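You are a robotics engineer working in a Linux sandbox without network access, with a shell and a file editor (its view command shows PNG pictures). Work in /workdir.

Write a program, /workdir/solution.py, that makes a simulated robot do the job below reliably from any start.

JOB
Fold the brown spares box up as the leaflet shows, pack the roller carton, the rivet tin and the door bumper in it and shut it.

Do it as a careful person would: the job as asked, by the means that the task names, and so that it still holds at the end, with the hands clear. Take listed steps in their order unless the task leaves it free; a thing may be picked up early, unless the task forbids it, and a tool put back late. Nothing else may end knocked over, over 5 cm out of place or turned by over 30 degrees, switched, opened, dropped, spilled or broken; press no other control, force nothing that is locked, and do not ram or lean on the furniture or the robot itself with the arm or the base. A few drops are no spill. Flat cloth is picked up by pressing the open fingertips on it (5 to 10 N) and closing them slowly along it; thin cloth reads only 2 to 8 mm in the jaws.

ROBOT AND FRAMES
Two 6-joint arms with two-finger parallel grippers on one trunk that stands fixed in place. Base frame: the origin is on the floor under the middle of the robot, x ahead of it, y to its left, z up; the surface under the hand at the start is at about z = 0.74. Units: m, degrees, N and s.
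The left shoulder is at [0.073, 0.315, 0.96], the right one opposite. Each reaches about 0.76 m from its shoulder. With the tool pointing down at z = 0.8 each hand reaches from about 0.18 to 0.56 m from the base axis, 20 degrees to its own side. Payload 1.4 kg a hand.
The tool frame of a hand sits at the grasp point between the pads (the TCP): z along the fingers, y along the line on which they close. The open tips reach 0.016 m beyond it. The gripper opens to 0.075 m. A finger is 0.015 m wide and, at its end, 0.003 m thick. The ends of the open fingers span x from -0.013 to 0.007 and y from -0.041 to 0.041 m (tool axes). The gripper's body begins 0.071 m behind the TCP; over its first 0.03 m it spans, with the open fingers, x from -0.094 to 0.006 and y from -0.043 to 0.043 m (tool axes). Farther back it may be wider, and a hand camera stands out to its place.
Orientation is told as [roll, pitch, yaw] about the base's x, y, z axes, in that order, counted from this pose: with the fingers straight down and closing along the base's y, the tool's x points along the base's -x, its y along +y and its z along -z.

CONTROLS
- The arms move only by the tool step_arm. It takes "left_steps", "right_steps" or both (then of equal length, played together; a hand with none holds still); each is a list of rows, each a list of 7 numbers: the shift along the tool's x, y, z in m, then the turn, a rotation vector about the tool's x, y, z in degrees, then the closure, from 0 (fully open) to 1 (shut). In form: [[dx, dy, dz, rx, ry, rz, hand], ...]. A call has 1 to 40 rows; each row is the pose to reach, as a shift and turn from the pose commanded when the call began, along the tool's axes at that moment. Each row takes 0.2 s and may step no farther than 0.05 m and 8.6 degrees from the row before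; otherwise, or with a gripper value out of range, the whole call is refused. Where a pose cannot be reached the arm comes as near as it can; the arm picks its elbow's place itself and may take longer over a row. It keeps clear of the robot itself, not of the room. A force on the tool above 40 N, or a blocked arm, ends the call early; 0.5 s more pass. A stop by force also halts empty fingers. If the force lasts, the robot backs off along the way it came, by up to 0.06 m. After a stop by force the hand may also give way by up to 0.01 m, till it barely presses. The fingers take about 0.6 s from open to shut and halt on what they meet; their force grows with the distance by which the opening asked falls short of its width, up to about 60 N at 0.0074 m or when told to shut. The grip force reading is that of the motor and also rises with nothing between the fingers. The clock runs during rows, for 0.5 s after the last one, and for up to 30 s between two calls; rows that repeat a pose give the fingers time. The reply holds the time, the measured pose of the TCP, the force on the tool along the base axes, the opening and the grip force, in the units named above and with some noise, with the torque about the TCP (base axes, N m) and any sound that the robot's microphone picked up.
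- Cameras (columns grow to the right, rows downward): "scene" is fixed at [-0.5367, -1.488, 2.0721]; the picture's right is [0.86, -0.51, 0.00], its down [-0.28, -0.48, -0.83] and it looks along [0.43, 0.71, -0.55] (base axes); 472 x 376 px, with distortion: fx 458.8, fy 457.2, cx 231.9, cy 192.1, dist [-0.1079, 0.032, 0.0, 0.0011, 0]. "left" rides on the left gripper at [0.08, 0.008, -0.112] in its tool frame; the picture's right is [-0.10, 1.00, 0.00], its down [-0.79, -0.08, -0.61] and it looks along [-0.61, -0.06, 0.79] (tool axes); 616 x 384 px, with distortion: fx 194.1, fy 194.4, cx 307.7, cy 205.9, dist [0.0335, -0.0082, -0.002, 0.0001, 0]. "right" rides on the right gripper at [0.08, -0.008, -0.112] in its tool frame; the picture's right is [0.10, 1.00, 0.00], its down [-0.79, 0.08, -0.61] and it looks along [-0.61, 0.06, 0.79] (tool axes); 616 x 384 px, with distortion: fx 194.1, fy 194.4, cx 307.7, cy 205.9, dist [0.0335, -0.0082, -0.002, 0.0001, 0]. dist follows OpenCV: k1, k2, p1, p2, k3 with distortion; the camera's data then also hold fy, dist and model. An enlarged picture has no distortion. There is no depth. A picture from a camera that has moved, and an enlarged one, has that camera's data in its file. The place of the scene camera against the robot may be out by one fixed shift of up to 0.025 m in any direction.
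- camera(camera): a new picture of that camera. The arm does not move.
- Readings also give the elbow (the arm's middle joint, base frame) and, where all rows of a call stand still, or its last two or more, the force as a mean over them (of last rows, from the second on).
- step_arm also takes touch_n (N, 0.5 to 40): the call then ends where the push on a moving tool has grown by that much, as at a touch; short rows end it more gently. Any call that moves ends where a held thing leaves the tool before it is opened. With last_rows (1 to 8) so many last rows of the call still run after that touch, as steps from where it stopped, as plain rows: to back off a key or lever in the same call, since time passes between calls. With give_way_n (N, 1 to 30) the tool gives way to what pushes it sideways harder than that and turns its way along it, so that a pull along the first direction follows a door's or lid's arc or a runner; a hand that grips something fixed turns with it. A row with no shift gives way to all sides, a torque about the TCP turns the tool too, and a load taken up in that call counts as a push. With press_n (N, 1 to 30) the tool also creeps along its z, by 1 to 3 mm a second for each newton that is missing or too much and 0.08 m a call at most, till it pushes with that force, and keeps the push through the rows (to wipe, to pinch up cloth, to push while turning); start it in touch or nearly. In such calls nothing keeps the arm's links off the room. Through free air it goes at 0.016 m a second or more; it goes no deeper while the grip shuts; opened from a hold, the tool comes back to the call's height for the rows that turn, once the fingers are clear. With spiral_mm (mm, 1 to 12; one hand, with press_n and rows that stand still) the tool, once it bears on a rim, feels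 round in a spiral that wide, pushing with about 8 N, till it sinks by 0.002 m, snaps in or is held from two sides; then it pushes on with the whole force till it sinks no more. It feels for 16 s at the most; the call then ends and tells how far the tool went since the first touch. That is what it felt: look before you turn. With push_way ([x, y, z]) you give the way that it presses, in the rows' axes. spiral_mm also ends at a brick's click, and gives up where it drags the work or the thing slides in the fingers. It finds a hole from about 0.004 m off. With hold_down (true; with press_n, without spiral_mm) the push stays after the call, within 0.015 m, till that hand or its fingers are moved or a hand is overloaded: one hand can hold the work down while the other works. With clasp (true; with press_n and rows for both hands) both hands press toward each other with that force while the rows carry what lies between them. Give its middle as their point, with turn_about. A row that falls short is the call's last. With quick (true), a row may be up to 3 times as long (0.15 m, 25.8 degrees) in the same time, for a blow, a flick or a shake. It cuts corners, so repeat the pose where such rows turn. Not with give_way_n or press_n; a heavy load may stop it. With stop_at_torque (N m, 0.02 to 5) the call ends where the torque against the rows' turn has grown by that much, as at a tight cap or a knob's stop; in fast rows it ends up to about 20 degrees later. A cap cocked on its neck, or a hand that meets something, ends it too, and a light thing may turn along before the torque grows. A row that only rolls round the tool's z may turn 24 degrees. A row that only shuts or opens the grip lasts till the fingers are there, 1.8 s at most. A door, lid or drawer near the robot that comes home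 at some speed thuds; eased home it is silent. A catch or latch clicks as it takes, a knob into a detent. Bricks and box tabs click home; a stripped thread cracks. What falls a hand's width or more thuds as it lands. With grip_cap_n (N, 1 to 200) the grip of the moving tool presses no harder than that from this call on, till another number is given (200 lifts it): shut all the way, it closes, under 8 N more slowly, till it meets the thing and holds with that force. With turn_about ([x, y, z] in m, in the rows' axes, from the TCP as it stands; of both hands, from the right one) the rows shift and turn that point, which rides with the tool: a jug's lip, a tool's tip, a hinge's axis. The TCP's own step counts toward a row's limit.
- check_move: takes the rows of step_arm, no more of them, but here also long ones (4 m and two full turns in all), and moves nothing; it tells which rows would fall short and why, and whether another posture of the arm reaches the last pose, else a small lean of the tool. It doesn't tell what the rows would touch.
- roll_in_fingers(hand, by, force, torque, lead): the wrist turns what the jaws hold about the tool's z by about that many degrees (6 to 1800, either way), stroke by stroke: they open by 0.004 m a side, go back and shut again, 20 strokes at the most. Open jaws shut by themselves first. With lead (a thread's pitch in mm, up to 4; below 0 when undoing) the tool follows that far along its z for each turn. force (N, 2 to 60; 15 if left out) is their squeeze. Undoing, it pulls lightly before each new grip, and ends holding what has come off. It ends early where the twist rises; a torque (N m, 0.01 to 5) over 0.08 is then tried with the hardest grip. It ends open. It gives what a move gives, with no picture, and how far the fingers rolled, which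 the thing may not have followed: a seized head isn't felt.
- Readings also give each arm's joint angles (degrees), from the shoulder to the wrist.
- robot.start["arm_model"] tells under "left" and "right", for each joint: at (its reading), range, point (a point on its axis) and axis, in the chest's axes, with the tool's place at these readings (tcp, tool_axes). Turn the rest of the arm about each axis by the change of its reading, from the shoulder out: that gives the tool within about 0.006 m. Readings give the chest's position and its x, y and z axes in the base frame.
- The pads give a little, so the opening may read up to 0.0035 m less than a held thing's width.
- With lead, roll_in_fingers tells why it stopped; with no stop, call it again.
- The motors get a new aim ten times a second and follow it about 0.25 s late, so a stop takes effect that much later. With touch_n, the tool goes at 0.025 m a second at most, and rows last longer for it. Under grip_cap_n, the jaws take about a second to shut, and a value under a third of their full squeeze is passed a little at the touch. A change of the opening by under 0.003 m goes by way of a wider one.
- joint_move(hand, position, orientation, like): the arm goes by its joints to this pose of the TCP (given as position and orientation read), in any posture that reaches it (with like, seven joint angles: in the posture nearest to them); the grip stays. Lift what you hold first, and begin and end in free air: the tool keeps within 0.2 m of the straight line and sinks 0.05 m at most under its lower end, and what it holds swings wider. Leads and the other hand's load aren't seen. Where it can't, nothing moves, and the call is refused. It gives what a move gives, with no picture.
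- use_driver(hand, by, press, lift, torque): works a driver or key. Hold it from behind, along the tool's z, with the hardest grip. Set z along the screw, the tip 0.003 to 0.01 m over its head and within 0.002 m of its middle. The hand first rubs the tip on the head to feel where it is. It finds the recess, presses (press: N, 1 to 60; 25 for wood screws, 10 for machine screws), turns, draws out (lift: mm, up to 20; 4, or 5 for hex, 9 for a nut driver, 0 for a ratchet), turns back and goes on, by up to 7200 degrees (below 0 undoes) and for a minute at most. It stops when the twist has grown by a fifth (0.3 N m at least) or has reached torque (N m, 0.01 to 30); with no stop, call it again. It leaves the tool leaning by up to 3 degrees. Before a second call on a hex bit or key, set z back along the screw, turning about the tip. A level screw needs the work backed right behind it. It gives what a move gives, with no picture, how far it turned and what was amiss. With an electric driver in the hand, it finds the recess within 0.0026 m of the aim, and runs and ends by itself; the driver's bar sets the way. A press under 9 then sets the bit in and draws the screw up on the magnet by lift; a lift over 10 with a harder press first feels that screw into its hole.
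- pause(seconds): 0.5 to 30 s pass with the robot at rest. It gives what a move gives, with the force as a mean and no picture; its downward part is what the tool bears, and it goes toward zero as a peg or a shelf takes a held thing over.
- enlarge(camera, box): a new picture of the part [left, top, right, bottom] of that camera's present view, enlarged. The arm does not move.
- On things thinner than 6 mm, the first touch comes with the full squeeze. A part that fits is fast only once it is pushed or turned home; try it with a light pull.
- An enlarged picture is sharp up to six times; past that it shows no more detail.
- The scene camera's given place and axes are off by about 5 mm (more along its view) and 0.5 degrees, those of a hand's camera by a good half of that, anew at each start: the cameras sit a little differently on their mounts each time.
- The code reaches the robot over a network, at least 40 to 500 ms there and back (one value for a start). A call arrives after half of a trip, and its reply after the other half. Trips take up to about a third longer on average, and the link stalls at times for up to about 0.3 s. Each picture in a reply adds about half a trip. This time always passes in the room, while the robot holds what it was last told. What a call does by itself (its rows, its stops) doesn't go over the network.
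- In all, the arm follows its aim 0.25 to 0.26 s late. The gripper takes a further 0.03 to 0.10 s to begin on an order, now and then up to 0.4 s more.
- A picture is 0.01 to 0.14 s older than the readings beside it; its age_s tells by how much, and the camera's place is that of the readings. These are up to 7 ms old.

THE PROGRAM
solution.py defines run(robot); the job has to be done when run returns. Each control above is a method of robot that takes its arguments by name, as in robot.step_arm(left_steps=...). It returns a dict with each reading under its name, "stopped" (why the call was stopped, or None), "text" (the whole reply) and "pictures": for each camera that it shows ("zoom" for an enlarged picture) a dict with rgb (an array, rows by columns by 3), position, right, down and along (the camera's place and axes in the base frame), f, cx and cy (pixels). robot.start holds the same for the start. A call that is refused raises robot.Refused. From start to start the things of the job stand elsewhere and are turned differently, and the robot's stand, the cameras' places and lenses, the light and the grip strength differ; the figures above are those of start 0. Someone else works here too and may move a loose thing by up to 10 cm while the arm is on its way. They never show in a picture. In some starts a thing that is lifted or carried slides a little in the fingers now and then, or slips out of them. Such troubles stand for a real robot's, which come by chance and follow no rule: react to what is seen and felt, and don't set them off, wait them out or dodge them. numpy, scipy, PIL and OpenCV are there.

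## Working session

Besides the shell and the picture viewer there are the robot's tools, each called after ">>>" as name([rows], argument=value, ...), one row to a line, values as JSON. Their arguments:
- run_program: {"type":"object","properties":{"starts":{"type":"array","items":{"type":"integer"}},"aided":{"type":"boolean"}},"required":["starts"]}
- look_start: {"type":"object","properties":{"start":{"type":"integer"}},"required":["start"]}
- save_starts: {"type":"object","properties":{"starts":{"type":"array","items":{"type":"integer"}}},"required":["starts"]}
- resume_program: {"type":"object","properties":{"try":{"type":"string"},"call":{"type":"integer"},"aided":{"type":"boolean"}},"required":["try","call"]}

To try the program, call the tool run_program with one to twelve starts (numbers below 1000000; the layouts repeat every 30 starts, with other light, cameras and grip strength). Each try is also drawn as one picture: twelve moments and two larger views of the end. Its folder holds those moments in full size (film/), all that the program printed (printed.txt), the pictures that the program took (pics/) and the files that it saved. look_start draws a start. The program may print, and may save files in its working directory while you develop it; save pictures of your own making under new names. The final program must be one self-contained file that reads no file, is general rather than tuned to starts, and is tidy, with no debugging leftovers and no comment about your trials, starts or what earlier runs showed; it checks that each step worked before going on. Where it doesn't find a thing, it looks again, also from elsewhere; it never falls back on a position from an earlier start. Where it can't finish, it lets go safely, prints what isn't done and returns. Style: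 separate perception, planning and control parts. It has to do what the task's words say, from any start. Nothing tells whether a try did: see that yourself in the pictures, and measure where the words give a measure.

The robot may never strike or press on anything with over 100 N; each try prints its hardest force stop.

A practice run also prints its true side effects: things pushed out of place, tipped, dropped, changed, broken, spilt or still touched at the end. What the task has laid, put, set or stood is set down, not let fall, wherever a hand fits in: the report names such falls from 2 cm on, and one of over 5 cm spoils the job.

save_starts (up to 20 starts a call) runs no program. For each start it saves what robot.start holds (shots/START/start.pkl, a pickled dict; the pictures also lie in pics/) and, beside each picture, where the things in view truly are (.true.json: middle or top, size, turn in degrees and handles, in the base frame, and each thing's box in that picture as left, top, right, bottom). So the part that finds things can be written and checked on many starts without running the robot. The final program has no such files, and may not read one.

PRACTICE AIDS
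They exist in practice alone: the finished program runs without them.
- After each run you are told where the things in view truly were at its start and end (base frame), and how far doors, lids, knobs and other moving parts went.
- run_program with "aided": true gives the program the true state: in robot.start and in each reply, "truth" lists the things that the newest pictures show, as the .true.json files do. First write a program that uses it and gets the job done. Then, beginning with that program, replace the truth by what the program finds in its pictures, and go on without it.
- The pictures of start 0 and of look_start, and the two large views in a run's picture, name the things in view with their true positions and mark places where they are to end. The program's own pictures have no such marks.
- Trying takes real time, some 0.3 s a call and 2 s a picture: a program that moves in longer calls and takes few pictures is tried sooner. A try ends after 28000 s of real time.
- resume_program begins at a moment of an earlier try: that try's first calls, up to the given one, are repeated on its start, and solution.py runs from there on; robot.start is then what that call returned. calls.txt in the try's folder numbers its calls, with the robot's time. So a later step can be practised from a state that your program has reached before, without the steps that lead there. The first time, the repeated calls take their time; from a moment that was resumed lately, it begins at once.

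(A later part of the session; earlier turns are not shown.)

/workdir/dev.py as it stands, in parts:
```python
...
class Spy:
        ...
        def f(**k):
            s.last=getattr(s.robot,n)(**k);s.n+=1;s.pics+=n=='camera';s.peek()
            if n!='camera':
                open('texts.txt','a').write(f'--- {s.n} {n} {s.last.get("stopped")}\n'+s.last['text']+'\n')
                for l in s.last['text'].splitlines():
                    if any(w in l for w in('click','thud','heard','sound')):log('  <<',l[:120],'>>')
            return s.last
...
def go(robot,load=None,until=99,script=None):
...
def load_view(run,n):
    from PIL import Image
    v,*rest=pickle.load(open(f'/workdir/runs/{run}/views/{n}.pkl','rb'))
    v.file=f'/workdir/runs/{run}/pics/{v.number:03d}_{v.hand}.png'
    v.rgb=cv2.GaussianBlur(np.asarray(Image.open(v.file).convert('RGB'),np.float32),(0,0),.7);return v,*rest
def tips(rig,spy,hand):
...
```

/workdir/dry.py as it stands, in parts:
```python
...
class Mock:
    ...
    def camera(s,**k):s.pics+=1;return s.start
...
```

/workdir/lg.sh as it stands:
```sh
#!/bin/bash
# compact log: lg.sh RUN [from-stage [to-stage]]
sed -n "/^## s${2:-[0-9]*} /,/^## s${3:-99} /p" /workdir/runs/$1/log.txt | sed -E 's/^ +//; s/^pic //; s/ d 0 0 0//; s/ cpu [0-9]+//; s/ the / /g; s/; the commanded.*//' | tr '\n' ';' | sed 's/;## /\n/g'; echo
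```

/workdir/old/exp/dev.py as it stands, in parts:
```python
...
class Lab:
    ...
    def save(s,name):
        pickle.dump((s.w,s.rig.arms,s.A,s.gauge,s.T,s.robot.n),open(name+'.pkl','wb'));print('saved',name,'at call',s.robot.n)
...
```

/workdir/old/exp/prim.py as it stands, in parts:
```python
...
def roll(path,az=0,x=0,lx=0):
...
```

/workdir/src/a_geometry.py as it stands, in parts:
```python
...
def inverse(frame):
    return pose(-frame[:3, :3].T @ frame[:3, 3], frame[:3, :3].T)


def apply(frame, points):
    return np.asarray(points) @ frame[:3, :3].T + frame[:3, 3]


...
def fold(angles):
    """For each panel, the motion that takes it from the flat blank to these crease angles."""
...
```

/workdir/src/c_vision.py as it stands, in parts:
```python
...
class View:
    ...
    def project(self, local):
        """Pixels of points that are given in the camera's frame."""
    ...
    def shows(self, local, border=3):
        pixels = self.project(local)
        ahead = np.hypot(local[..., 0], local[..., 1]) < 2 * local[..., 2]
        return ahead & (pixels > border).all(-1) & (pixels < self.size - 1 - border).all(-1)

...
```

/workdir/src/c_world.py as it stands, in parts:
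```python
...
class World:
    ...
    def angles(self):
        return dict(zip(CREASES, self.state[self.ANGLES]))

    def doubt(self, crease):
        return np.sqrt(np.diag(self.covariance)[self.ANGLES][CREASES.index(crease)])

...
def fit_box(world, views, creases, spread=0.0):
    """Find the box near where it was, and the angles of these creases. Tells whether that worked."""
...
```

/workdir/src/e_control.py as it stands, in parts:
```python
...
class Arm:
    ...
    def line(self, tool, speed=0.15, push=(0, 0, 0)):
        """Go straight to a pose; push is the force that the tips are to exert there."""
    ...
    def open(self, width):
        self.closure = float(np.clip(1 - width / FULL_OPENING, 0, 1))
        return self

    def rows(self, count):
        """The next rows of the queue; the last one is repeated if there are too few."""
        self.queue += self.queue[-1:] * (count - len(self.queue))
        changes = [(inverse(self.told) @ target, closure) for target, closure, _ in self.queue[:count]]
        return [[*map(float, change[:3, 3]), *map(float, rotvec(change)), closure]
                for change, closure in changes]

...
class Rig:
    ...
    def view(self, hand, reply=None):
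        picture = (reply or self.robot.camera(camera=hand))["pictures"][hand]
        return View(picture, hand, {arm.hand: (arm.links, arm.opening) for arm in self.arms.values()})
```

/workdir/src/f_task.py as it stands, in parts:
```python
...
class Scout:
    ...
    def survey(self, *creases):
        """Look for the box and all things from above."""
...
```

```bash
cd /workdir && ls runs/059_start24/pics | tr '\n' ' '; df -h . | tail -1; du -sh runs
```

```text
000_left.json 000_left.png 000_right.json 000_right.png 000_scene.json 000_scene.png 003_left.json 003_left.png 005_right.json 005_right.png 009_left.json 009_left.png 010_right.json 010_right.png 014_left.json 014_left.png 017_left.json 017_left.png 019_left.json 019_left.png 022_left.json 022_left.png 024_left.json 024_left.png 028_right.json 028_right.png 031_right.json 031_right.png 033_right.json 033_right.png 036_right.json 036_right.png 038_right.json 038_right.png 042_left.json 042_left.png 043_right.json 043_right.png 047_left.json 047_left.png 048_right.json 048_right.png 052_right.json 052_right.png 059_right.json 059_right.png 064_left.json 064_left.png 071_left.json 071_left.png 075_left.json 075_left.png 076_right.json 076_right.png 082_left.json 082_left.png 083_right.json 083_right.png 087_left.json 087_left.png 091_left.json 091_left.png 093_left.json 093_left.png 097_left.json 097_left.png 101_right.json 101_right.png 106_right.json 106_right.png 111_right.json 111_right.png 117_left.json 117_left.png 118_right.json 118_right.png 124_left.json 124_left.png 125_right.json 125_right.png 128_right.json 128_right.png 132_right.json 132_right.png 135_left.json 135_left.png 136_right.json 136_right.png 144_left.json 144_left.png 145_right.json 145_right.png 149_right.json 149_right.png 150_left.json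 150_left.png 157_left.json 157_left.png 158_right.json 158_right.png 161_right.json 161_right.png 162_left.json 162_left.png 169_left.json 169_left.png 170_right.json 170_right.png 172_right.json 172_right.png 173_left.json 173_left.png 180_left.json 180_left.png 181_right.json 181_right.png 184_right.json 184_right.png 185_left.json 185_left.png 192_left.json 192_left.png 193_right.json 193_right.png /dev/vda        252G  3.7G   78G   5% /
2.2G	runs
```

```bash
cd /workdir && python - <<'E'
from sub import sub
sub('dev.py',"""    v.file=f'/workdir/runs/{run}/pics/{v.number:03d}_{v.hand}.png'
""","""    d=f'/workdir/runs/{run}/';ns=sorted(int(f[:-4]) for f in os.listdir(d+'views') if f[:-4].isdigit());fs=sorted(f for f in os.listdir(d+'pics') if f.endswith('png') and f[:3]!='000')
    v.file=d+'pics/'+(fs[ns.index(v.number)-len(ns)] if v.number else f'000_{v.hand}.png')
""")
E
python t_fit.py 059_start24 115 126 137 147
```

```text
115 True [1.9 1.7] [('side+', 78, 79.8)] 1.5
126 True [0.5 2. ] [('side-', 1, 11.5)] 1.7
137 True [-0.8  1.3] [('side-', -1, 11.5)] 1.7
147 True [-2.   1.1] [('side-', 37, 11.5)] 1.5
```

```bash
cd /workdir && cat > t_fit.py <<'E'
"""t_fit.py RUN N.. : refit saved fit_box calls, draws pics/fit.png (red fit, green truth)"""
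from dev import *
from PIL import Image
def draw(w,v,boxes):
    im=cv2.resize(np.asarray(Image.open(v.file).convert('RGB')),None,fx=1.5,fy=1.5);back=inverse(w.camera(v))
    for box,A,col in boxes:
        F=fold(A)
        for n,p in PANELS.items():
            o=np.vstack([np.linspace(a,b,8) for a,b in zip(p.outline,np.roll(p.outline,-1,0))]);P=apply(back@box@F[n],np.c_[o,np.full(len(o),.0014)])
            for a,b in zip(P,P[1:]):
                if v.shows(np.array([a,b])).all():cv2.line(im,*[tuple(map(int,q*1.5*16+4)) for q in v.project(np.array([a,b]))],col,1,cv2.LINE_AA,4)
    return im
if __name__=='__main__':
    run=sys.argv[1];rows=[]
    for n in sys.argv[2:]:
        w,vs,creases,spread,T,A,g=pickle.load(open(f'/workdir/runs/{run}/views/fit{n}.pkl','rb'))
        views=[load_view(run,v)[0] for v in vs];t=time.time()
        ok=fit_box(w,views,creases,spread);D=inverse(g@T)@w.box
        print(n,ok,D[:2,3]*1000,[(c,round(w.angles[c]),A[c],round(w.doubt(c),1)) for c in creases],round(time.time()-t,1))
        rows.append(np.hstack([draw(w,v,[(g@T,A,(0,255,0)),(w.box,w.angles,(255,0,0))]) for v in views[:2]]))
    Image.fromarray(np.vstack(rows)).save('pics/fit.png')
E
python t_fit.py 059_start24 147
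```

```text
147 True [-2.   1.1] [('side-', 37, 11.5, np.float64(1.7))] 1.8
```

View /workdir/pics/fit.png

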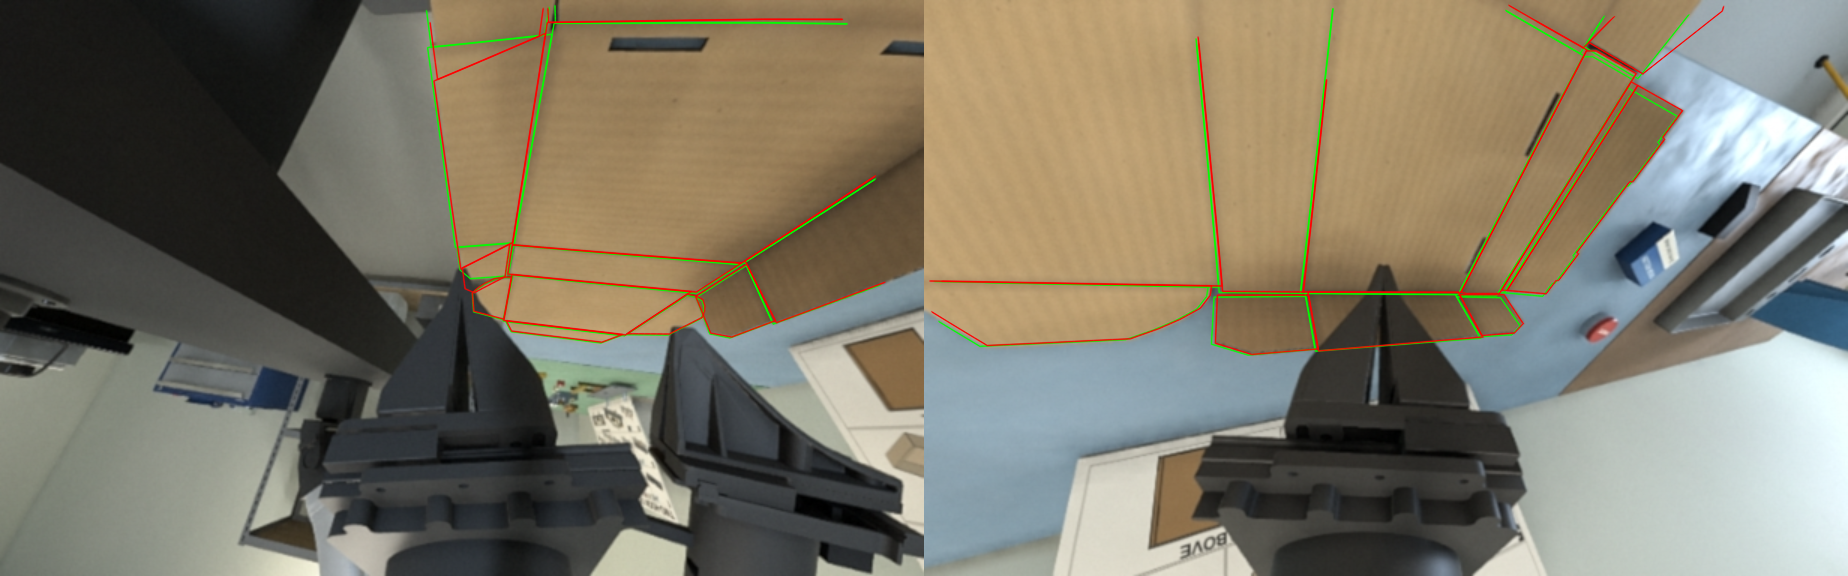

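```bash
cd /workdir && python - <<'E'
from sub import sub
sub('f_task','''        """See where the box lies and how these creases stand."""
        if not fit_box(self.world, [self.rig.view(hand) for hand in HANDS], creases):
            self.survey(*creases)
''','''        """See where the box lies and how these creases stand. Surprises are checked from above."""
        expected = self.world.angles
        found = fit_box(self.world, [self.rig.view(hand) for hand in HANDS], creases)
        if not found or any(abs(self.world.angles[crease] - expected[crease]) > 14 for crease in creases):
            self.survey(*creases)
''')
E
cat > stub.sh <<'E'
#!/bin/bash
# stub.sh [args of go]  -> dev stub in solution.py
printf "import sys\nsys.path.insert(0,'/workdir')\nfrom dev import go\ndef run(robot): go(robot,$1)\n" > /workdir/solution.py
E
chmod +x stub.sh; ./stub.sh
```

```text
(no output)
```

>>> run_program(starts=[24,14], aided=true)

```text
start 24: the program ran to its end; ended at 538 s after 195 calls; force stops 0; side effects: none; picture: runs/062_start24/film.png
truly, at the start (base frame, m): brown spares box middle [0.443, 0.001, 0.741], turned -176.0 degrees; roller carton middle [0.434, 0.289, 0.751], turned -118.0 degrees; brown spares box inside top [0.443, 0.0, 0.743], turned -176.0 degrees; rivet tin middle [0.554, 0.323, 0.75], turned -109.0 degrees; door bumper middle [0.408, -0.417, 0.75], turned 85.0 degrees; brown spares box right front ear middle [0.319, 0.096, 0.741], turned to -0.0 degrees (shut 90.0, open 0.0); brown spares box wall top middle [0.435, 0.134, 0.741], turned to -0.0 degrees (shut 90.0, open 0.0); brown spares box inner wall middle [0.433, 0.164, 0.741], turned to -0.0 degrees (shut 90.0, open 0.0); brown spares box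 front wall middle [0.437, 0.104, 0.741], turned to -0.0 degrees (shut 90.0, open 0.0); brown spares box right side middle [0.325, -0.006, 0.741], turned to 0.0 degrees (shut 90.0, open 0.0); brown spares box right back ear middle [0.332, -0.109, 0.741], turned to 0.0 degrees (shut 90.0, open 0.0); brown spares box right lid wing middle [0.35, -0.21, 0.741], turned to 0.0 degrees (shut 90.0, open 0.0); brown spares box back wall middle [0.45, -0.102, 0.741], turned to -0.0 degrees (shut 90.0, open 0.0); brown spares box left front ear middle [0.554, 0.111, 0.741], turned to -0.0 degrees (shut 90.0, open 0.0); brown spares box lid middle [0.457, -0.2, 0.741], turned to 0.0 degrees (shut 90.0, open 0.0); brown spares box left side middle [0.561, 0.009, 0.741], turned to 0.0 degrees (shut 90.0, open 0.0)
truly, at the end (base frame, m): brown spares box middle [0.372, -0.036, 0.742], turned -180.0 degrees; roller carton middle [0.434, 0.289, 0.751], turned -118.0 degrees; brown spares box inside top [0.372, -0.038, 0.743], turned -180.0 degrees; rivet tin middle [0.554, 0.323, 0.75], turned -109.0 degrees; door bumper middle [0.375, 0.383, 0.75], turned 0.0 degrees; brown spares box lid flap middle [0.372, -0.331, 0.742], turned to 0.1 degrees (shut 90.0, open 0.0); brown spares box lid middle [0.372, -0.238, 0.742], turned to -0.1 degrees (shut 90.0, open 0.0); brown spares box right lid wing middle [0.265, -0.241, 0.742], turned to 0.1 degrees (shut 90.0, open 0.0); brown spares box left lid wing middle [0.479, -0.241, 0.742], turned to 0.7 degrees (shut 90.0, open 0.0); brown spares box inner wall middle [0.372, 0.126, 0.747], turned to 7.8 degrees (shut 90.0, open 0.0); brown spares box back wall middle [0.372, -0.14, 0.742], turned to 0.1 degrees (shut 90.0, open 0.0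); brown spares box right back ear middle [0.254, -0.139, 0.742], turned to 0.1 degrees (shut 90.0, open 0.0); brown spares box wall top middle [0.372, 0.097, 0.742], turned to 2.6 degrees (shut 90.0, open 0.0); brown spares box left back ear middle [0.49, -0.139, 0.745], turned to 1.2 degrees (shut 90.0, open 0.0); brown spares box front wall middle [0.372, 0.067, 0.742], turned to 0.4 degrees (shut 90.0, open 0.0); brown spares box right front ear middle [0.254, 0.066, 0.742], turned to 0.3 degrees (shut 90.0, open 0.0)
truly, parts that move: brown spares box right front ear turns from 90 (shut) to 0 (open) degrees: -0 at the start, -0 to 0.3 on the way, 0.3 at the end; brown spares box wall top turns from 90 (shut) to 0 (open) degrees: -0 at the start, -0 to 13.3 on the way, 2.6 at the end; brown spares box inner wall turns from 90 (shut) to 0 (open) degrees: -0 at the start, -0 to 25.7 on the way, 7.8 at the end; brown spares box front wall turns from 90 (shut) to 0 (open) degrees: -0 at the start, -0.3 to 0.4 on the way, 0.4 at the end; brown spares box right side turns from 90 (shut) to 0 (open) degrees: 0 at the start, 0 to 0 on the way, 0 at the end; brown spares box right back ear turns from 90 (shut) to 0 (open) degrees: 0 at the start, 0 to 0.1 on the way, 0.1 at the end; brown spares box right lid wing turns from 90 (shut) to 0 (open) degrees: 0 at the start, 0 to 0.1 on the way, 0.1 at the end; brown spares box back wall turns from 90 (shut) to 0 (open) degrees: -0 at the start, -0.1 to 0.2 on the way, 0.1 at the end
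lifting the edge of the side+: a move was cut short (stopped in row 34 (right hand): the arm was blocked (hand on something outside); the commanded pose is now the measured one)
folding the side+: lifting the edge of the side+ did not work
folding the side+: lifting the edge of the side+ did not work
folding the side+: lifting the edge of the side+ did not work
folding the side+: lifting the edge of the side+ did not work
STOPPED at 3 fold the sides folding the side+ did not work

start 14: the program ran to its end; ended at 862 s after 292 calls; force stops 0; side effects: none; picture: runs/062_start14/film.png
truly, at the start (base frame, m): brown spares box middle [0.346, -0.064, 0.741], turned -168.0 degrees; roller carton middle [0.268, 0.272, 0.751], turned -161.0 degrees; brown spares box inside top [0.347, -0.065, 0.743], turned -168.0 degrees; rivet tin middle [0.545, 0.264, 0.75], turned -122.0 degrees; door bumper middle [0.304, -0.447, 0.75], turned -24.0 degrees; brown spares box back wall middle [0.367, -0.165, 0.741], turned to -0.0 degrees (shut 90.0, open 0.0); brown spares box lid middle [0.387, -0.261, 0.741], turned to 0.0 degrees (shut 90.0, open 0.0); brown spares box right back ear middle [0.252, -0.188, 0.741], turned to 0.0 degrees (shut 90.0, open 0.0); brown spares box left back ear middle [0.483, -0.14, 0.741], turned to 0.0 degrees (shut 90.0, open 0.0); brown spares box right lid wing middle [0.283, -0.286, 0.741], turned to 0.0 degrees (shut 90.0, open 0.0); brown spares box left lid wing middle [0.493, -0.242, 0.741], turned to 0.0 degrees (shut 90.0, open 0.0); brown spares box right side middle [0.231, -0.087, 0.741], turned to 0.0 degrees (shut 90.0, open 0.0); brown spares box left side middle [0.462, -0.04, 0.741], turned to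 0.0 degrees (shut 90.0, open 0.0); leaflet middle [0.605, -0.095, 0.885], turned -91.0 degrees; brown spares box inner wall middle [0.314, 0.096, 0.741], turned to -0.0 degrees (shut 90.0, open 0.0); brown spares box wall top middle [0.32, 0.067, 0.741], turned to -0.0 degrees (shut 90.0, open 0.0)
truly, at the end (base frame, m): brown spares box middle [0.335, -0.045, 0.742], turned -176.0 degrees; roller carton middle [0.268, 0.272, 0.751], turned -161.0 degrees; brown spares box inside top [0.335, -0.047, 0.743], turned -176.0 degrees; rivet tin middle [0.545, 0.264, 0.75], turned -122.0 degrees; door bumper middle [0.423, 0.307, 0.75], turned 91.0 degrees; brown spares box lid flap middle [0.357, -0.339, 0.742], turned to 1.2 degrees (shut 90.0, open 0.0); brown spares box lid middle [0.35, -0.246, 0.741], turned to 0.1 degrees (shut 90.0, open 0.0); brown spares box right lid wing middle [0.243, -0.257, 0.742], turned to 0.2 degrees (shut 90.0, open 0.0); brown spares box right back ear middle [0.269, -0.126, 0.776], turned to 85.5 degrees (shut 90.0, open 0.0); brown spares box left lid wing middle [0.457, -0.241, 0.742], turned to 0.3 degrees (shut 90.0, open 0.0); brown spares box back wall middle [0.342, -0.148, 0.742], turned to -0.1 degrees (shut 90.0, open 0.0); brown spares box left back ear middle [0.417, -0.122, 0.777], turned to 71.2 degrees (shut 90.0, open 0.0); brown spares box inner wall middle [0.326, 0.065, 0.803], turned to 40.8 degrees (shut 90.0, open 0.0); brown spares box wall top middle [0.325, 0.075, 0.776], turned to 37.3 degrees (shut 90.0, open 0.0); brown spares box front wall middle [0.327, 0.052, 0.757], turned to 36.4 degrees (shut 90.0, open 0.0); brown spares box left front ear middle [0.404, 0.04, 0.777], turned to 76.6 degrees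 (shut 90.0, open 0.0)
truly, parts that move: brown spares box back wall turns from 90 (shut) to 0 (open) degrees: -0 at the start, -1.3 to 4.8 on the way, -0.1 at the end; brown spares box lid turns from 90 (shut) to 0 (open) degrees: 0 at the start, -0.3 to 0.6 on the way, 0.1 at the end; brown spares box right back ear turns from 90 (shut) to 0 (open) degrees: 0 at the start, 0 to 150.6 on the way, 85.5 at the end; brown spares box left back ear turns from 90 (shut) to 0 (open) degrees: 0 at the start, 0 to 150.9 on the way, 71.2 at the end; brown spares box right lid wing turns from 90 (shut) to 0 (open) degrees: 0 at the start, 0 to 0.2 on the way, 0.2 at the end; brown spares box left lid wing turns from 90 (shut) to 0 (open) degrees: 0 at the start, 0 to 0.3 on the way, 0.3 at the end; brown spares box right side turns from 90 (shut) to 0 (open) degrees: 0 at the start, 0 to 130.5 on the way, 72.1 at the end; brown spares box left side turns from 90 (shut) to 0 (open) degrees: 0 at the start, 0 to 129.2 on the way, 66.4 at the end
   resumed after stopped in row 20 (left hand): the held thing left the tool; the commanded pose is now the measured one
   resumed after stopped in row 20 (left hand): the held thing left the tool; the commanded pose is now the measured one
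   resumed after stopped in row 20 (left hand): the held thing left the tool; the commanded pose is now the measured one
STOPPED at 9 lock the front wall locking the front wall did not work
```

```bash
cd /workdir; ./lg.sh 062_start24 3; ./lg.sh 062_start14 3
```

```text
## s3 call 70;# folding side+ call 70 t 163;# lifting edge of side+ call 70 t 163;# sliding box call 70 t 163;73 l 0.93/229 d 1 1 0;74 r 0.92/228 d -1 -1 -1;79 l 0.87/227 d 0 -1 0;80 r 0.90/238 d 2 1 1;fit True box 386 -23 1 err 0 1 0.1 ;83 r 0.78/159 d 1 1 1;!! lifting edge of side+: a move was cut short (stopped in row 34 (right hand): arm was blocked (hand on something outside); commanded pose is now measured one);93 r 0.98/276 d 0 -1 0;92 l 0.97/261 d 0 0 1;89 r 0.93/307 d 1 1 0;88 l 0.92/225 d 1 -1 0;fit True box 387 -23 1 err -1 0 0.0 side+=9/10;roller carton 433 284 ov 0.85 sh 0.86 err -1 -5 -2 z 0.751;rivet tin 551 318 ov 0.89 sh 0.89 err -3 -5 0 z 0.75;door bumper 372 379 ov 0.83 sh 0.83* err -3 -4 4 z 0.75;# lifting edge of side+ call 93 t 212;96 r 0.80/150 d -1 -1 0;# lifting edge of side+ call 98 t 237;100 r 0.76/156 d 0 2 0;# lifting edge of side+ call 102 t 250;104 r 0.74/156 d 2 2 0;!! folding side+: lifting edge of side+ did not work;115 r 0.97/272 d 2 -3 0;114 l 0.96/266 d -2 1 0;111 r 0.94/310 d -1 1 0;110 l 0.94/220 d 0 -1 0;fit True box 384 -26 1 err -1 0 0.1 side+=6/7;roller carton 432 285 ov 0.85 sh 0.85 err -2 -4 -2 z 0.751;rivet tin 551 318 ov 0.89 sh 0.90 err -3 -5 0 z 0.75;door bumper 372 381 ov 0.82 sh 0.82* err -3 -2 4 z 0.75;# folding side+ call 115 t 281;# lifting edge of side+ call 115 t 281;118 r 0.75/155 d 0 -1 0;# lifting edge of side+ call 120 t 305;122 r 0.80/152 d -1 3 0;# lifting edge of side+ call 124 t 317;126 r 0.77/155;# lifting edge of side+ call 128 t 330;130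 r 0.77/154 d 0 1 0;!! folding side+: lifting edge of side+ did not work;141 r 0.97/270 d 1 -2 0;140 l 0.96/268 d -1 2 0;137 r 0.93/309 d 0 1 0;136 l 0.91/216 d -1 -1 0;fit True box 384 -29 0 err -1 0 0.2 side+=6/6;roller carton 434 285 ov 0.84 sh 0.84 err 0 -4 2 z 0.751;rivet tin 550 319 ov 0.89 sh 0.89 err -4 -4 0 z 0.75;door bumper 375 381 ov 0.83 sh 0.83* err 0 -2 4 z 0.75;# folding side+ call 141 t 361;# lifting edge of side+ call 141 t 361;144 r 0.75/156 d 0 -1 0;# lifting edge of side+ call 146 t 386;148 r 0.79/155 d 1 3 0;# lifting edge of side+ call 150 t 399;152 r 0.76/156 d 1 0 0;# lifting edge of side+ call 154 t 412;156 r 0.76/156 d 2 2 0;!! folding side+: lifting edge of side+ did not work;167 r 0.96/268 d 1 -3 0;166 l 0.96/268 d -2 1 0;163 r 0.94/313 d -1 1 0;162 l 0.96/213;fit True box 378 -33 -0 err -1 0 0.3 side+=6/6;roller carton 435 285 ov 0.85 sh 0.85 err 1 -4 2 z 0.751;rivet tin 551 321 ov 0.90 sh 0.90 err -3 -2 0 z 0.75;door bumper 375 381 ov 0.82 sh 0.83* err 0 -2 4 z 0.75;# folding side+ call 167 t 443;# lifting edge of side+ call 167 t 443;170 r 0.66/122 d 0 -1 0;# lifting edge of side+ call 172 t 468;174 r 0.73/127 d -1 2 0;# lifting edge of side+ call 176 t 481;178 r 0.71/133 d 2 2 0;# lifting edge of side+ call 180 t 493;182 r 0.71/132 d 2 1 0;!! folding side+: lifting edge of side+ did not work;193 r 0.95/262 d 0 -3 1;192 l 0.96/267 d -2 1 0;189 r 0.95/310 d 0 1 -1;188 l 0.92/212;fit True box 372 -36 0 err -1 0 0.2 side+=6/6;roller carton 433 286 ov 0.85 sh 0.85 err -1 -3 -0 z 0.751;rivet tin 550 320 ov 0.89 sh 0.89 err -4 -3 0 z 0.75;door bumper 374 380 ov 0.82 sh 0.83* err -1 -3 4 z 0.75;!! STOPPED at 3 fold sides folding side+ did not work;
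## s3 call 69;# folding side+ call 69 t 151;# lifting edge of side+ call 69 t 151;72 r 0.91/152 d 0 0 1;75 r 0.94/146 d -1 2 0;78 l 0.99/161 d 3 1 1;79 r 0.88/152 d -3 1 -1;85 l 0.95/151 d 1 -2 0;86 r 0.98/88 d 1 0 1;fit True box 341 -28 -4 err 3 0 0.5 side+=73/73
s4 call 86;# folding side- call 86 t 202;# lifting edge of side- call 86 t 202;# sliding box call 86 t 202;89 l 0.96/183 d 2 0 0;90 r 0.88/226 d 0 -1 0;96 l 0.90/195 d 0 2 0;97 r 0.90/199 d 2 -1 -1;fit True box 382 -17 -1 err 1 2 0.3 ;100 l 0.76/153 d -1 0 0;103 l 0.77/167 d 3 0 0;106 r 0.97/158 d -1 -2 1;107 l 0.89/183;113 l 0.80/141 d -4 -6 0;114 r 0.95/173 d -3 -1 -1;fit True box 383 -14 -3 err 3 1 0.1 side-=74/76
s5 call 114;# folding back ear+ call 114 t 267;# sliding box call 114 t 267;117 l 0.93/163 d 1 0 0;118 r 0.85/221;123 l 0.93/176 d 2 2 -1;124 r 0.88/215 d 1 0 0;fit True box 358 -17 -1 err 1 1 0.1 ;127 l 0.92/190 d -1 -1 -1;128 r 0.58/132 d -1 1 0;133 l 0.93/194 d 1 -1 0;134 r 0.95/165;fit True box 358 -17 -1 err 3 3 0.3 back ear+=87/88
s6 call 134;# folding back ear- call 134 t 311;137 l 0.96/225 d 2 2 1;138 r 0.92/156 d -1 -1 -1;143 l 0.90/214 d -4 0 0;144 r 0.90/251 d 2 -1 0;fit True box 358 -17 -1 err 2 2 0.2 back ear-=86/88
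s7 call 144;# folding front ear+ call 144 t 340;147 r 0.94/263 d 0 1 0;148 l 0.85/214 d -1 -3 0;153 l 0.94/133 d 1 1 0;154 r 0.92/246 d 1 1 0;fit True box 358 -17 -1 err 2 2 0.4 front ear+=81/78
s8 call 154;# folding front ear- call 154 t 375;156 r 0.94/245 d 0 1 0;157 l 0.96/121 d 2 2 0;162 l 0.96/162 d 0 -1 0;163 r 0.95/215 d -1 0 0;fit True box 356 -17 -1 err 1 1 0.4 front ear-=78/78
s9 call 163;# locking front wall call 163 t 402;166 l 0.83/199 d -3 -2 1;167 r 0.95/170 d 3 0 1;178 l 0.11/119 d 1 -1 0;179 r 0.17/149 d -1 0 0;fit False box 357 3 -0 err 1 -18 -0.0 front=90/87 top=80/75 inner=99/59;187 r 0.95/217 d 0 -1 0;186 l 0.93/175;183 r 0.92/223;182 l 0.95/110 d -1 0 0;fit True box 358 7 -0 err 1 2 0.4 front=54/55 top=77/57 inner=11/37 front ear+=89/78 front ear-=90/78;roller carton 269 271 ov 0.86 sh 0.86 err 1 -1 6 z 0.751;rivet tin 543 265 ov 0.85 sh 0.85 err -2 1 0 z 0.75;door bumper 419 304 ov 0.88 sh 0.89* err -4 -3 -2 z 0.75;# locking front wall call 187 t 479;# sliding box call 187 t 479;190 l 0.85/155 d 1 2 1;191 r 0.76/172 d -1 -1 -1;197 l 0.90/151 d 2 -1 -1;198 r 0.76/180 d 2 2 0;fit True box 354 -12 0 err 1 2 0.5 top=77/57 inner=14/37 front ear+=89/78 front ear-=89/78;201 l 0.94/170 d -1 0 0;202 r 0.88/115 d 1 -1 0;213 l 0.48/99 d -14 5 -1;214 r 0.85/135 d -3 9 1;fit True box 347 -33 1 err 2 6 0.2 front=62/47 top=6/37 inner=35/20 side+=80/68 front ear+=90/78 back ear+=86/71 side-=88/70 front ear-=90/78;222 r 0.91/222 d -1 3 0;221 l 0.89/170 d 1 -1 0;218 r 0.93/267 d 1 1 0;217 l 0.86/87;fit True box 347 -33 1 err 1 0 0.3 front=50/47 top=17/37 inner=38/20 front ear+=87/78 back ear+=86/71 front ear-=88/78;roller carton 269 269 ov 0.85 sh 0.86 err 1 -3 2 z 0.751;rivet tin 542 265 ov 0.86 sh 0.86 err -3 1 0 z 0.75;door bumper 421 304 ov 0.90 sh 0.90* err -2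 -3 -0 z 0.75;# locking front wall call 222 t 597;# sliding box call 222 t 597;225 l 0.90/154 d -1 -3 0;226 r 0.84/179 d -1 2 -1;232 l 0.87/157 d 2 1 -1;233 r 0.82/174 d 0 -1 1;fit True box 352 -22 1 err 0 1 0.4 top=18/37 inner=37/20 front ear+=88/78 back ear+=86/71 front ear-=88/78;236 l 0.91/174 d -1 0 0;237 r 0.85/163 d 1 -1 0;248 l 0.17/162 d 0 -1 0;249 r 0.18/143 d -1 1 0;fit False box 350 -1 1 err 3 -19 -0.0 front=90/87 top=80/48 inner=99/84;257 r 0.92/217 d -2 0 0;256 l 0.92/180 d -1 -1 0;253 r 0.89/228 d 1 1 0;252 l 0.93/113;fit True box 351 8 1 err 1 1 0.3 front=48/49 top=34/37 inner=67/60 front ear+=88/78 front ear-=90/78;roller carton 268 271 ov 0.86 sh 0.86 err 0 -1 4 z 0.751;rivet tin 543 263 ov 0.88 sh 0.88 err -2 -1 0 z 0.75;door bumper 420 303 ov 0.90 sh 0.91* err -3 -4 -0 z 0.75;# locking front wall call 257 t 712;# sliding box call 257 t 712;260 l 0.90/156 d 0 2 0;261 r 0.74/173 d -2 -2 -1;267 l 0.92/150 d 1 1 -1;268 r 0.79/184 d 1 1 0;fit True box 351 -9 1 err 1 1 0.4 front ear+=88/78 front ear-=89/78;271 l 0.94/172 d -1 0 0;272 r 0.92/111 d 3 -1 1;281 l 0.60/121 d -14 6 0;282 r 0.84/146 d 4 -2 0;fit True box 334 -45 4 err 4 0 -0.2 front=38/36 top=44/37 inner=31/41 side+=72/66 front ear+=90/77 back ear+=86/71 side-=88/72 front ear-=90/78;290 r 0.92/212 d -2 -1 0;289 l 0.84/171 d -1 -1 0;286 r 0.92/275 d 0 1 0;285 l 0.88/76 d -1 1 0;fit True box 334 -45 4 err 1 0 0.2 front=42/36 top=-21/37 inner=94/41 front ear+=86/77 back ear+=86/71 front ear-=88/78;roller carton 267 271 ov 0.86 sh 0.86 err -1 -1 2 z 0.751;rivet tin 543 265 ov 0.86 sh 0.86 err -2 1 0 z 0.75;door bumper 420 305 ov 0.91 sh 0.91* err -3 -2 -0 z 0.75;!! STOPPED at 9 lock front wall locking front wall did not work;
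```

```bash
cd /workdir && awk '$1>=83 && $1<=106' runs/062_start24/trace.txt | cut -c1-110; grep -A12 -E "^--- (84|85|97) " runs/062_start24/texts.txt | grep -iE "^---|right" | cut -c1-420;  awk '$1>=76 && $1<=84 || $1>=104 && $1<=112 || $1>=163 && $1<=180' runs/062_start14/trace.txt | cut -c1-150
```

```text
84 r 114 -28 18 op 58 | box 388 -24 1 err -1 0 0.5 | 0 3 8 0 0 0 10 0 0 0 0 0 0 0 stopped in row 34 (right han
85 r 92 -45 87 op 73 | box 387 -23 1 err 0 0 0.4 | 0 3 8 0 0 0 10 0 0 0 0 0 0 0 
86 l -72 354 244 op 75 | box 387 -23 1 err 0 0 0.4 | 0 3 8 0 0 0 10 0 0 0 0 0 0 0 
87 r -82 -307 249 op 73 | box 387 -23 1 err 0 0 0.4 | 0 3 8 0 0 0 10 0 0 0 0 0 0 0 
90 l -45 195 232 op 75 | box 387 -24 1 err 0 0 0.4 | 0 3 8 0 0 0 10 0 0 0 0 0 0 0 
91 r -52 -148 234 op 73 | box 387 -23 1 err 0 0 0.4 | 0 3 8 0 0 0 10 0 0 0 0 0 0 0 
94 l -55 322 223 op 75 | box 387 -23 1 err -1 0 0.0 | 0 3 8 0 0 0 10 0 0 0 0 0 0 0 
95 r 100 -35 22 op 73 | box 387 -23 1 err -1 0 -0.0 | 0 3 8 0 0 0 10 0 0 0 0 0 0 0 
97 r 81 -37 0 op 0 | box 389 -24 1 err -1 0 0.2 | 0 3 8 0 0 0 7 0 1 1 0 0 0 0 
98 r 106 -34 47 op 75 | box 386 -24 1 err 2 1 0.3 | 0 3 8 0 0 0 7 0 1 1 0 0 0 0 
99 r 106 -34 25 op 75 | box 386 -24 1 err 2 1 0.3 | 0 3 8 0 0 0 7 0 1 1 0 0 0 0 
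101 r 83 -38 0 op 0 | box 388 -25 1 err 0 0 0.2 | 0 3 8 0 0 0 7 0 1 1 0 0 0 0 
102 r 108 -34 47 op 74 | box 385 -26 1 err 3 0 0.4 | 0 3 8 0 0 0 7 0 1 1 0 0 0 0 
103 r 108 -35 24 op 74 | box 385 -26 1 err 3 0 0.4 | 0 3 8 0 0 0 7 0 1 1 0 0 0 0 
105 r 82 -38 0 op 0 | box 386 -26 1 err 0 0 0.3 | 0 3 8 0 0 0 7 0 1 1 0 0 0 0 
106 r 108 -35 46 op 75 | box 384 -27 1 err 3 0 0.2 | 0 3 8 0 0 0 7 0 1 1 0 0 0 0 
--- 84 step_arm stopped in row 34 (right hand): the arm was blocked (hand on something outside); the commanded pose is now the measured one
right_position: [0.4948, -0.057, 0.7697]
right_orientation: [-21.1, -18.2, 96.7]
--- 85 step_arm None
right_position: [0.4727, -0.0747, 0.8393]
right_orientation: [-18.2, -17.5, 95.9]
right_wrist_force: [-0.9, -0.1, -2.4]
--- 97 step_arm None
right_position: [0.4643, -0.0664, 0.7519]
right_orientation: [-14.1, -17.0, 94.5]
76 l -29 67 72 op 0 | box 352 -23 2 err 3 1 0.0 | 0 3 7 0 0 0 10 0 0 0 0 0 0 0 
77 r 169 -14 35 op 0 | box 352 -23 2 err 3 1 0.0 | 0 3 7 0 0 0 10 0 0 0 0 0 0 0 
80 l -35 70 -2 op 0 | box 352 -23 2 err 2 -1 0.3 | 0 3 7 0 0 0 10 0 0 0 0 0 0 0 
81 l -32 70 -1 op 0 | r 96 -10 45 op 0 | box 341 -29 -4 err 12 5 6.5 | 0 3 7 0 0 0 90 0 0 0 0 0 0 0 
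82 r 76 -9 38 op 0 | box 341 -29 -4 err 12 5 6.5 | 0 3 7 0 0 0 113 0 0 0 0 0 0 0 
83 r 68 -9 32 op 0 | box 341 -29 -4 err 12 6 6.6 | 0 3 7 0 0 0 129 0 0 0 0 0 0 0 
84 l -27 65 72 op 0 | r 131 3 90 op 0 | box 341 -28 -4 err 12 5 6.6 | 0 3 7 0 0 0 73 0 0 0 0 0 0 0 
104 l -168 15 40 op 0 | box 380 -16 -1 err 2 0 0.2 | 0 3 7 0 0 0 73 0 0 0 10 0 0 0 
105 r 31 -56 74 op 0 | box 380 -16 -1 err 2 0 0.2 | 0 3 7 0 0 0 73 0 0 0 10 0 0 0 
108 r 31 -56 -3 op 0 | box 379 -16 -1 err 3 2 0.3 | 0 3 7 0 0 0 73 0 0 0 10 0 0 0 
109 l -70 14 33 op 0 | r 29 -55 -3 op 0 | box 384 -15 -3 err -2 0 2.8 | 0 3 7 0 0 0 73 0 0 0 123 0 0 0 
110 l -69 14 32 op 0 | box 384 -15 -3 err -2 0 2.8 | 0 3 7 0 0 0 73 0 0 0 125 0 0 0 
111 l -66 14 30 op 0 | box 384 -15 -3 err -2 0 2.9 | 0 3 7 0 0 0 73 0 0 0 130 0 0 0 
112 l -120 9 91 op 0 | r 30 -54 72 op 0 | box 383 -14 -3 err -1 -1 2.8 | 0 3 7 0 0 0 73 0 0 0 76 0 0 0 
164 l -1 199 36 op 0 | box 356 -17 -1 err 1 1 0.4 | 0 3 7 0 0 0 74 78 88 0 76 78 88 0 
165 r -12 -35 72 op 0 | box 356 -17 -1 err 1 1 0.4 | 0 3 7 0 0 0 74 78 88 0 76 78 88 0 
168 r -13 -36 -1 op 0 | box 356 -17 -1 err 3 3 0.2 | 0 3 7 0 0 0 74 78 88 0 76 78 88 0 
169 l 1 66 67 op 49 | r -14 -34 -1 op 0 | box 355 -18 -1 err 3 3 0.2 | 97 29 25 0 0 0 70 113 88 0 72 116 88 0 
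170 r -58 -72 40 op 2 | box 355 -19 -0 err 3 4 -0.1 | 90 40 24 0 0 0 89 91 88 0 72 107 87 0 
171 r -47 -74 25 op 2 | box 355 -19 -1 err 3 4 0.3 | 90 41 24 0 0 0 88 90 88 0 89 90 88 0 
172 l 1 63 24 op 35 | r -48 -72 28 op 2 | box 354 -21 -2 err 4 7 1.4 | 90 96 42 0 0 0 90 90 88 0 90 90 89 0 stopped in row 20 (left hand): the held th
173 box 354 -22 -2 err 4 7 1.3 | 90 97 45 0 0 0 90 90 88 0 90 90 89 0 
174 box 354 -21 -2 err 4 7 1.3 | 90 96 42 0 0 0 90 90 88 0 90 90 89 0 
175 r -34 -165 112 op 0 | box 354 -21 -2 err 4 7 1.3 | 90 97 45 0 0 0 90 90 88 0 90 90 88 0 
176 l 2 68 30 op 24 | box 352 -24 1 err 6 9 -1.1 | 91 89 71 5 0 0 90 92 88 0 90 92 88 0 
177 l 1 58 86 op 45 | box 357 3 -0 err 1 -18 -0.0 | 87 75 59 -1 0 0 88 89 88 0 88 89 87 0 
180 l -42 330 244 op 75 | box 358 7 -0 err 0 -22 0.0 | 87 75 37 0 0 1 74 89 87 0 76 78 87 0 
```

```bash
cd /workdir; sed -n 40,105p old/exp/stages.py | cut -c1-260; cat runs/043_start24/printed.txt | cut -c1-200 | tail -22
```

```text
    R.brace(L,16);lab.go();lab.snap('left');lab.go('up',L,n);lab.save('up')
    assert lab.A['front']>40 or not lab.robot.last['truth']
def rollin(lab):
    L,R=lab.L,lab.R;n=FN
    P=[(*onp(80,16,15,45),22,36,-2,-.5),(*onp(90,25,25,44),22,36,-2,-4),(*onp(88,42,25,42),15,36,-1,-4),(*onp(88,60,20,41),5,36,-1,-6),(*onp(88,88,6,41),-3,36,-2,-18),None,
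       (*onp(88,75,25,41),-8,50,-1,-4),(*span(onp(88,75,30,40),30,80),-1,-4),(*span(onp(90,80,50,40),22),-6,-4),(*span(onp(90,85,70,39),19),-8,-4),(*span(onp(90,90,80,38),17),-8,-4),(67.8,16,0,10.2,-7,-6),(69,14,0,7,-6,-8)]
    P=[p or P[k-1] for k,p in enumerate(P)]
    for a,b in zip(P,P[1:]):
        lab.run(L,two_tips([a,b]));L.wait(30*(a==b));R.brace(L,16);lab.go(np.round(b[:4]),L,n,TIP-Y*b[3]*MM/2)
    lab.snap();L.open(.04).wait(3);off(L,.07);lab.go('rel',L,n);off(R,.07);lab.go();lab.save('inner')
def rollin2(lab):
    L,R=lab.L,lab.R;n=FN
    def row(f,t,i,r,lean,yB,fy,F=5,fz=0):
        a=onp(f,t,i,r);s=f+t+i
        return (*a,lean,max(0,(yB-a[0])/cos(lean)),fy-F*max(sin(s),0),F*cos(s)+fz)
    P=[(*onp(80,16,15,45),22,36,-2,-.5),row(90,25,25,43,15,90,1),row(90,30,45,42,8,92,0),row(90,30,65,41,0,92,-1),row(90,30,85,41,0,86,-2),
       row(90,32,102,41,0,80,-4,5,-3),row(90,40,115,41,0,79,-5,5,-6),row(90,52,122,41,0,78,-5,5,-7)]
    P+=[(74,16,0,0,-4,-6)]*2
    for a,b in zip(P,P[1:]):
        lab.run(L,two_tips([a,b]));L.wait(20*(a==b));R.brace(L,16);lab.go(np.round(b[:4]),L,n,TIP-Y*b[3]*MM/2)
    lab.save('squeezed');lab.snap('right')
def front3(lab):
    L,R=lab.L,lab.R;n=FN
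    H=[ear_hold(s,lab.A['side'+t] or 80,lab.A['back ear'+t] or 78) for s,t in((1,'+'),(-1,'-'))]
    RP=attitude(0,0,42);z=1.5
    S=[Step(tip_at((0,196,35),RP)),Step(tip_at((0,196,z+6),RP)),Step(tip_at((0,196,z),RP),speed=.03),Step(tip_at((0,183,z),RP),0,(0,-4.5,0),.03)]
    HS=hold((-10,-40),attitude(0,-12,-25),(0,0,-16),0,70);lab.goto(R,HS[0],L,S[0]);lab.run(R,HS[1:]);lab.go('hold',R,n);lab.sync();lab.run(L,S[1:]);lab.go('touch',L,n)
    def row(f,t,i,r,lean,yB,fy,F=5,fz=0):
        a=onp(f,t,i,r);s=f+t+i
        return (*a,lean,max(0,(yB-a[0])/cos(lean)),fy-F*max(sin(s),0),F*cos(s)+fz)
    P=[(183,z+1,42,0,-4.5,0),(*onp(10,12,14,46),42,0,-4.5,1),(*onp(30,15,15,44),38,0,-3,.5),(*onp(55,15,15,43),30,36,-2,0),(*onp(70,15,15,31),25,36,-2,-2),(*onp(82,16,15,31),22,36,-2,-1),row(91,28,22,32,15,90,0),row(91,42,26,32,10,90,-.5)]
    lab.run(L,two_tips(P));R.brace(L,16);lab.go('up',L,n,TIP-Y*P[-1][3]*MM/2)
    assert lab.A['front']>40 or not lab.robot.last['truth']
    lab.save('up');lab.run(R,HS[-3:-2]+[Step(tip_at((-10,-55,70),attitude(0,-12,-25)))]+H[0][0]);lab.go('first',R,n)
    lab.run(R,H[0][1]+H[1][0][1:2]);lab.go('moved',R,n);lab.run(R,H[1][0][2:]);lab.go('hold',R,n);lab.save('held')
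def frow(f,t,i,r,lean,yB,fy,F=5,fz=0):
    a=onp(f,t,i,r);s=f+t+i
    return (*a,lean,max(0,(yB-a[0])/cos(lean)),fy-F*max(sin(s),0),F*cos(s)+fz)
def wrench(lam,op,fy,fz=-7,D=29):
    w=op+1.5
    return (77.9+D*sin(lam)-w*cos(lam),54-D*cos(lam)-w*sin(lam),-lam,op,fy,fz)
def front4(lab):
    L,R=lab.L,lab.R;n=FN;row=frow
    H=ear_hold(-1,80,78)
    P=[row(91,42,26,32,10,90,-.5),row(91,66,26,33,15,92,-1.5),row(91,86,26,33,20,87,-2.5),(*span(onp(91,90,28,33),25),-4.5,-4),(*span(onp(91,90,46,33),25,77),-5,-4),(*span(onp(91,88,66,33),25,77),-3,-6)]
    for a,b in zip(P,P[1:]):
        lab.run(L,two_tips([a,b]));R.brace(L,14);lab.go(np.round(b[:4]),L,n,TIP-Y*b[3]*MM/2)
    lab.run(R,H[1]+[H[2],Step(tip_at((-40,-170,110),attitude(0,-8,-15)),.075)]);lab.go('away',L,n,TIP-Y*b[3]*MM/2);lab.sync();lab.save('half')
def front5(lab):
    L,R=lab.L,lab.R;n=FN
    P=[(*span(onp(91,88,66,33),25,77),-3,-6),wrench(8,18,0,-9),wrench(13,13,2,-10),wrench(16,11,3,-10),wrench(22,19,2,-12)]
    for a,b in zip(P,P[1:]):
        lab.run(L,two_tips([a,b]));lab.go(np.round(b[:4]),L,n,TIP-Y*b[3]*MM/2)
    lab.run(L,two_tips([P[-1],(52,28,-10,44,0,0),(52,90,0,44,0,0)]));lab.go('rel',L,FN);lab.sync();lab.snap();lab.save('inner')
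def panel_push(n,width,R,a0,top,along=0):
    P=PANELS[n];o=P.outward;base=P.pivot/MM+np.abs(P.axis)*along
    E=lambda a:(o*cos(a)+Z*sin(a),Z*cos(a)-o*sin(a))
    def at(a,back=0,up=0):
        e,t=E(a);return tip_at(base+o*back+Z*up+np.interp(a,[50,90],[width+2,width-11])*e-np.interp(a,[0,60,160],[5,4,2])*t,R)
    def f(a):
        e,t=E(a);return -np.interp(a,[20,60,90,130],[5,2.5,1.5,0])*e+np.interp(a-a0,[0,25],[0,4.2])*t
    S=[Step(at(a0,10,35)),Step(at(a0,10,8)),Step(at(a0,10),speed=.03),Step(at(a0),0,f(a0),.03)]
    for a in np.linspace(a0,top,int((top-a0)/8)+2)[1:]:S.append(Step(at(a),0,f(a),.06,{n:a}))
    rest=max(a0,top*.57-6)
    return S,[Step(at(a),0,f(a)*(a-rest)/(top-rest),.08) for a in np.linspace(top,rest,7)[1:]]+[Step(at(rest,10)),Step(at(rest,10,40))]
def lidparts(lab):
  File "<frozen runpy>", line 203, in _run_module_as_main
  File "<frozen runpy>", line 88, in _run_code
  File "solution.py", line 6, in run
    front4(lab)
    ~~~~~~^^^^^
  File "/workdir/stages.py", line 90, in front4
    lab.run(L,two_tips([a,b]));lab.go(np.round(b[:4]),L,n,TIP-Y*b[3]*MM/2);print('    lean',rotvec(inverse(lab.T)@L.tool@pose(rotation=DOWN))[0].round())
    ~~~~~~~^^^^^^^^^^^^^^^^^^^
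  File "/workdir/dev.py", line 97, in run
    def run(s,a,steps): return a.follow([t.within(s.B) for t in steps])
                               ~~~~~~~~^^^^^^^^^^^^^^^^^^^^^^^^^^^^^^^^
  File "/workdir/src/e_control.py", line 94, in follow
    self.open(step.opening).line(step.tool, step.speed, step.push)
    ~~~~~~~~~~~~~~~~~~~~~~~~~~~~^^^^^^^^^^^^^^^^^^^^^^^^^^^^^^^^^^
  File "/workdir/src/e_control.py", line 81, in line
    self._add(self.world.joints_for(self.hand, blend(start, tool, (i + 1) / count)))
    ~~~~~~~~~^^^^^^^^^^^^^^^^^^^^^^^^^^^^^^^^^^^^^^^^^^^^^^^^^^^^^^^^^^^^^^^^^^^^^^^
  File "/workdir/src/e_control.py", line 59, in _add
    raise Trouble(f"the {self.hand} arm cannot reach that far")
d_plan.Trouble: the left arm cannot reach that far
```

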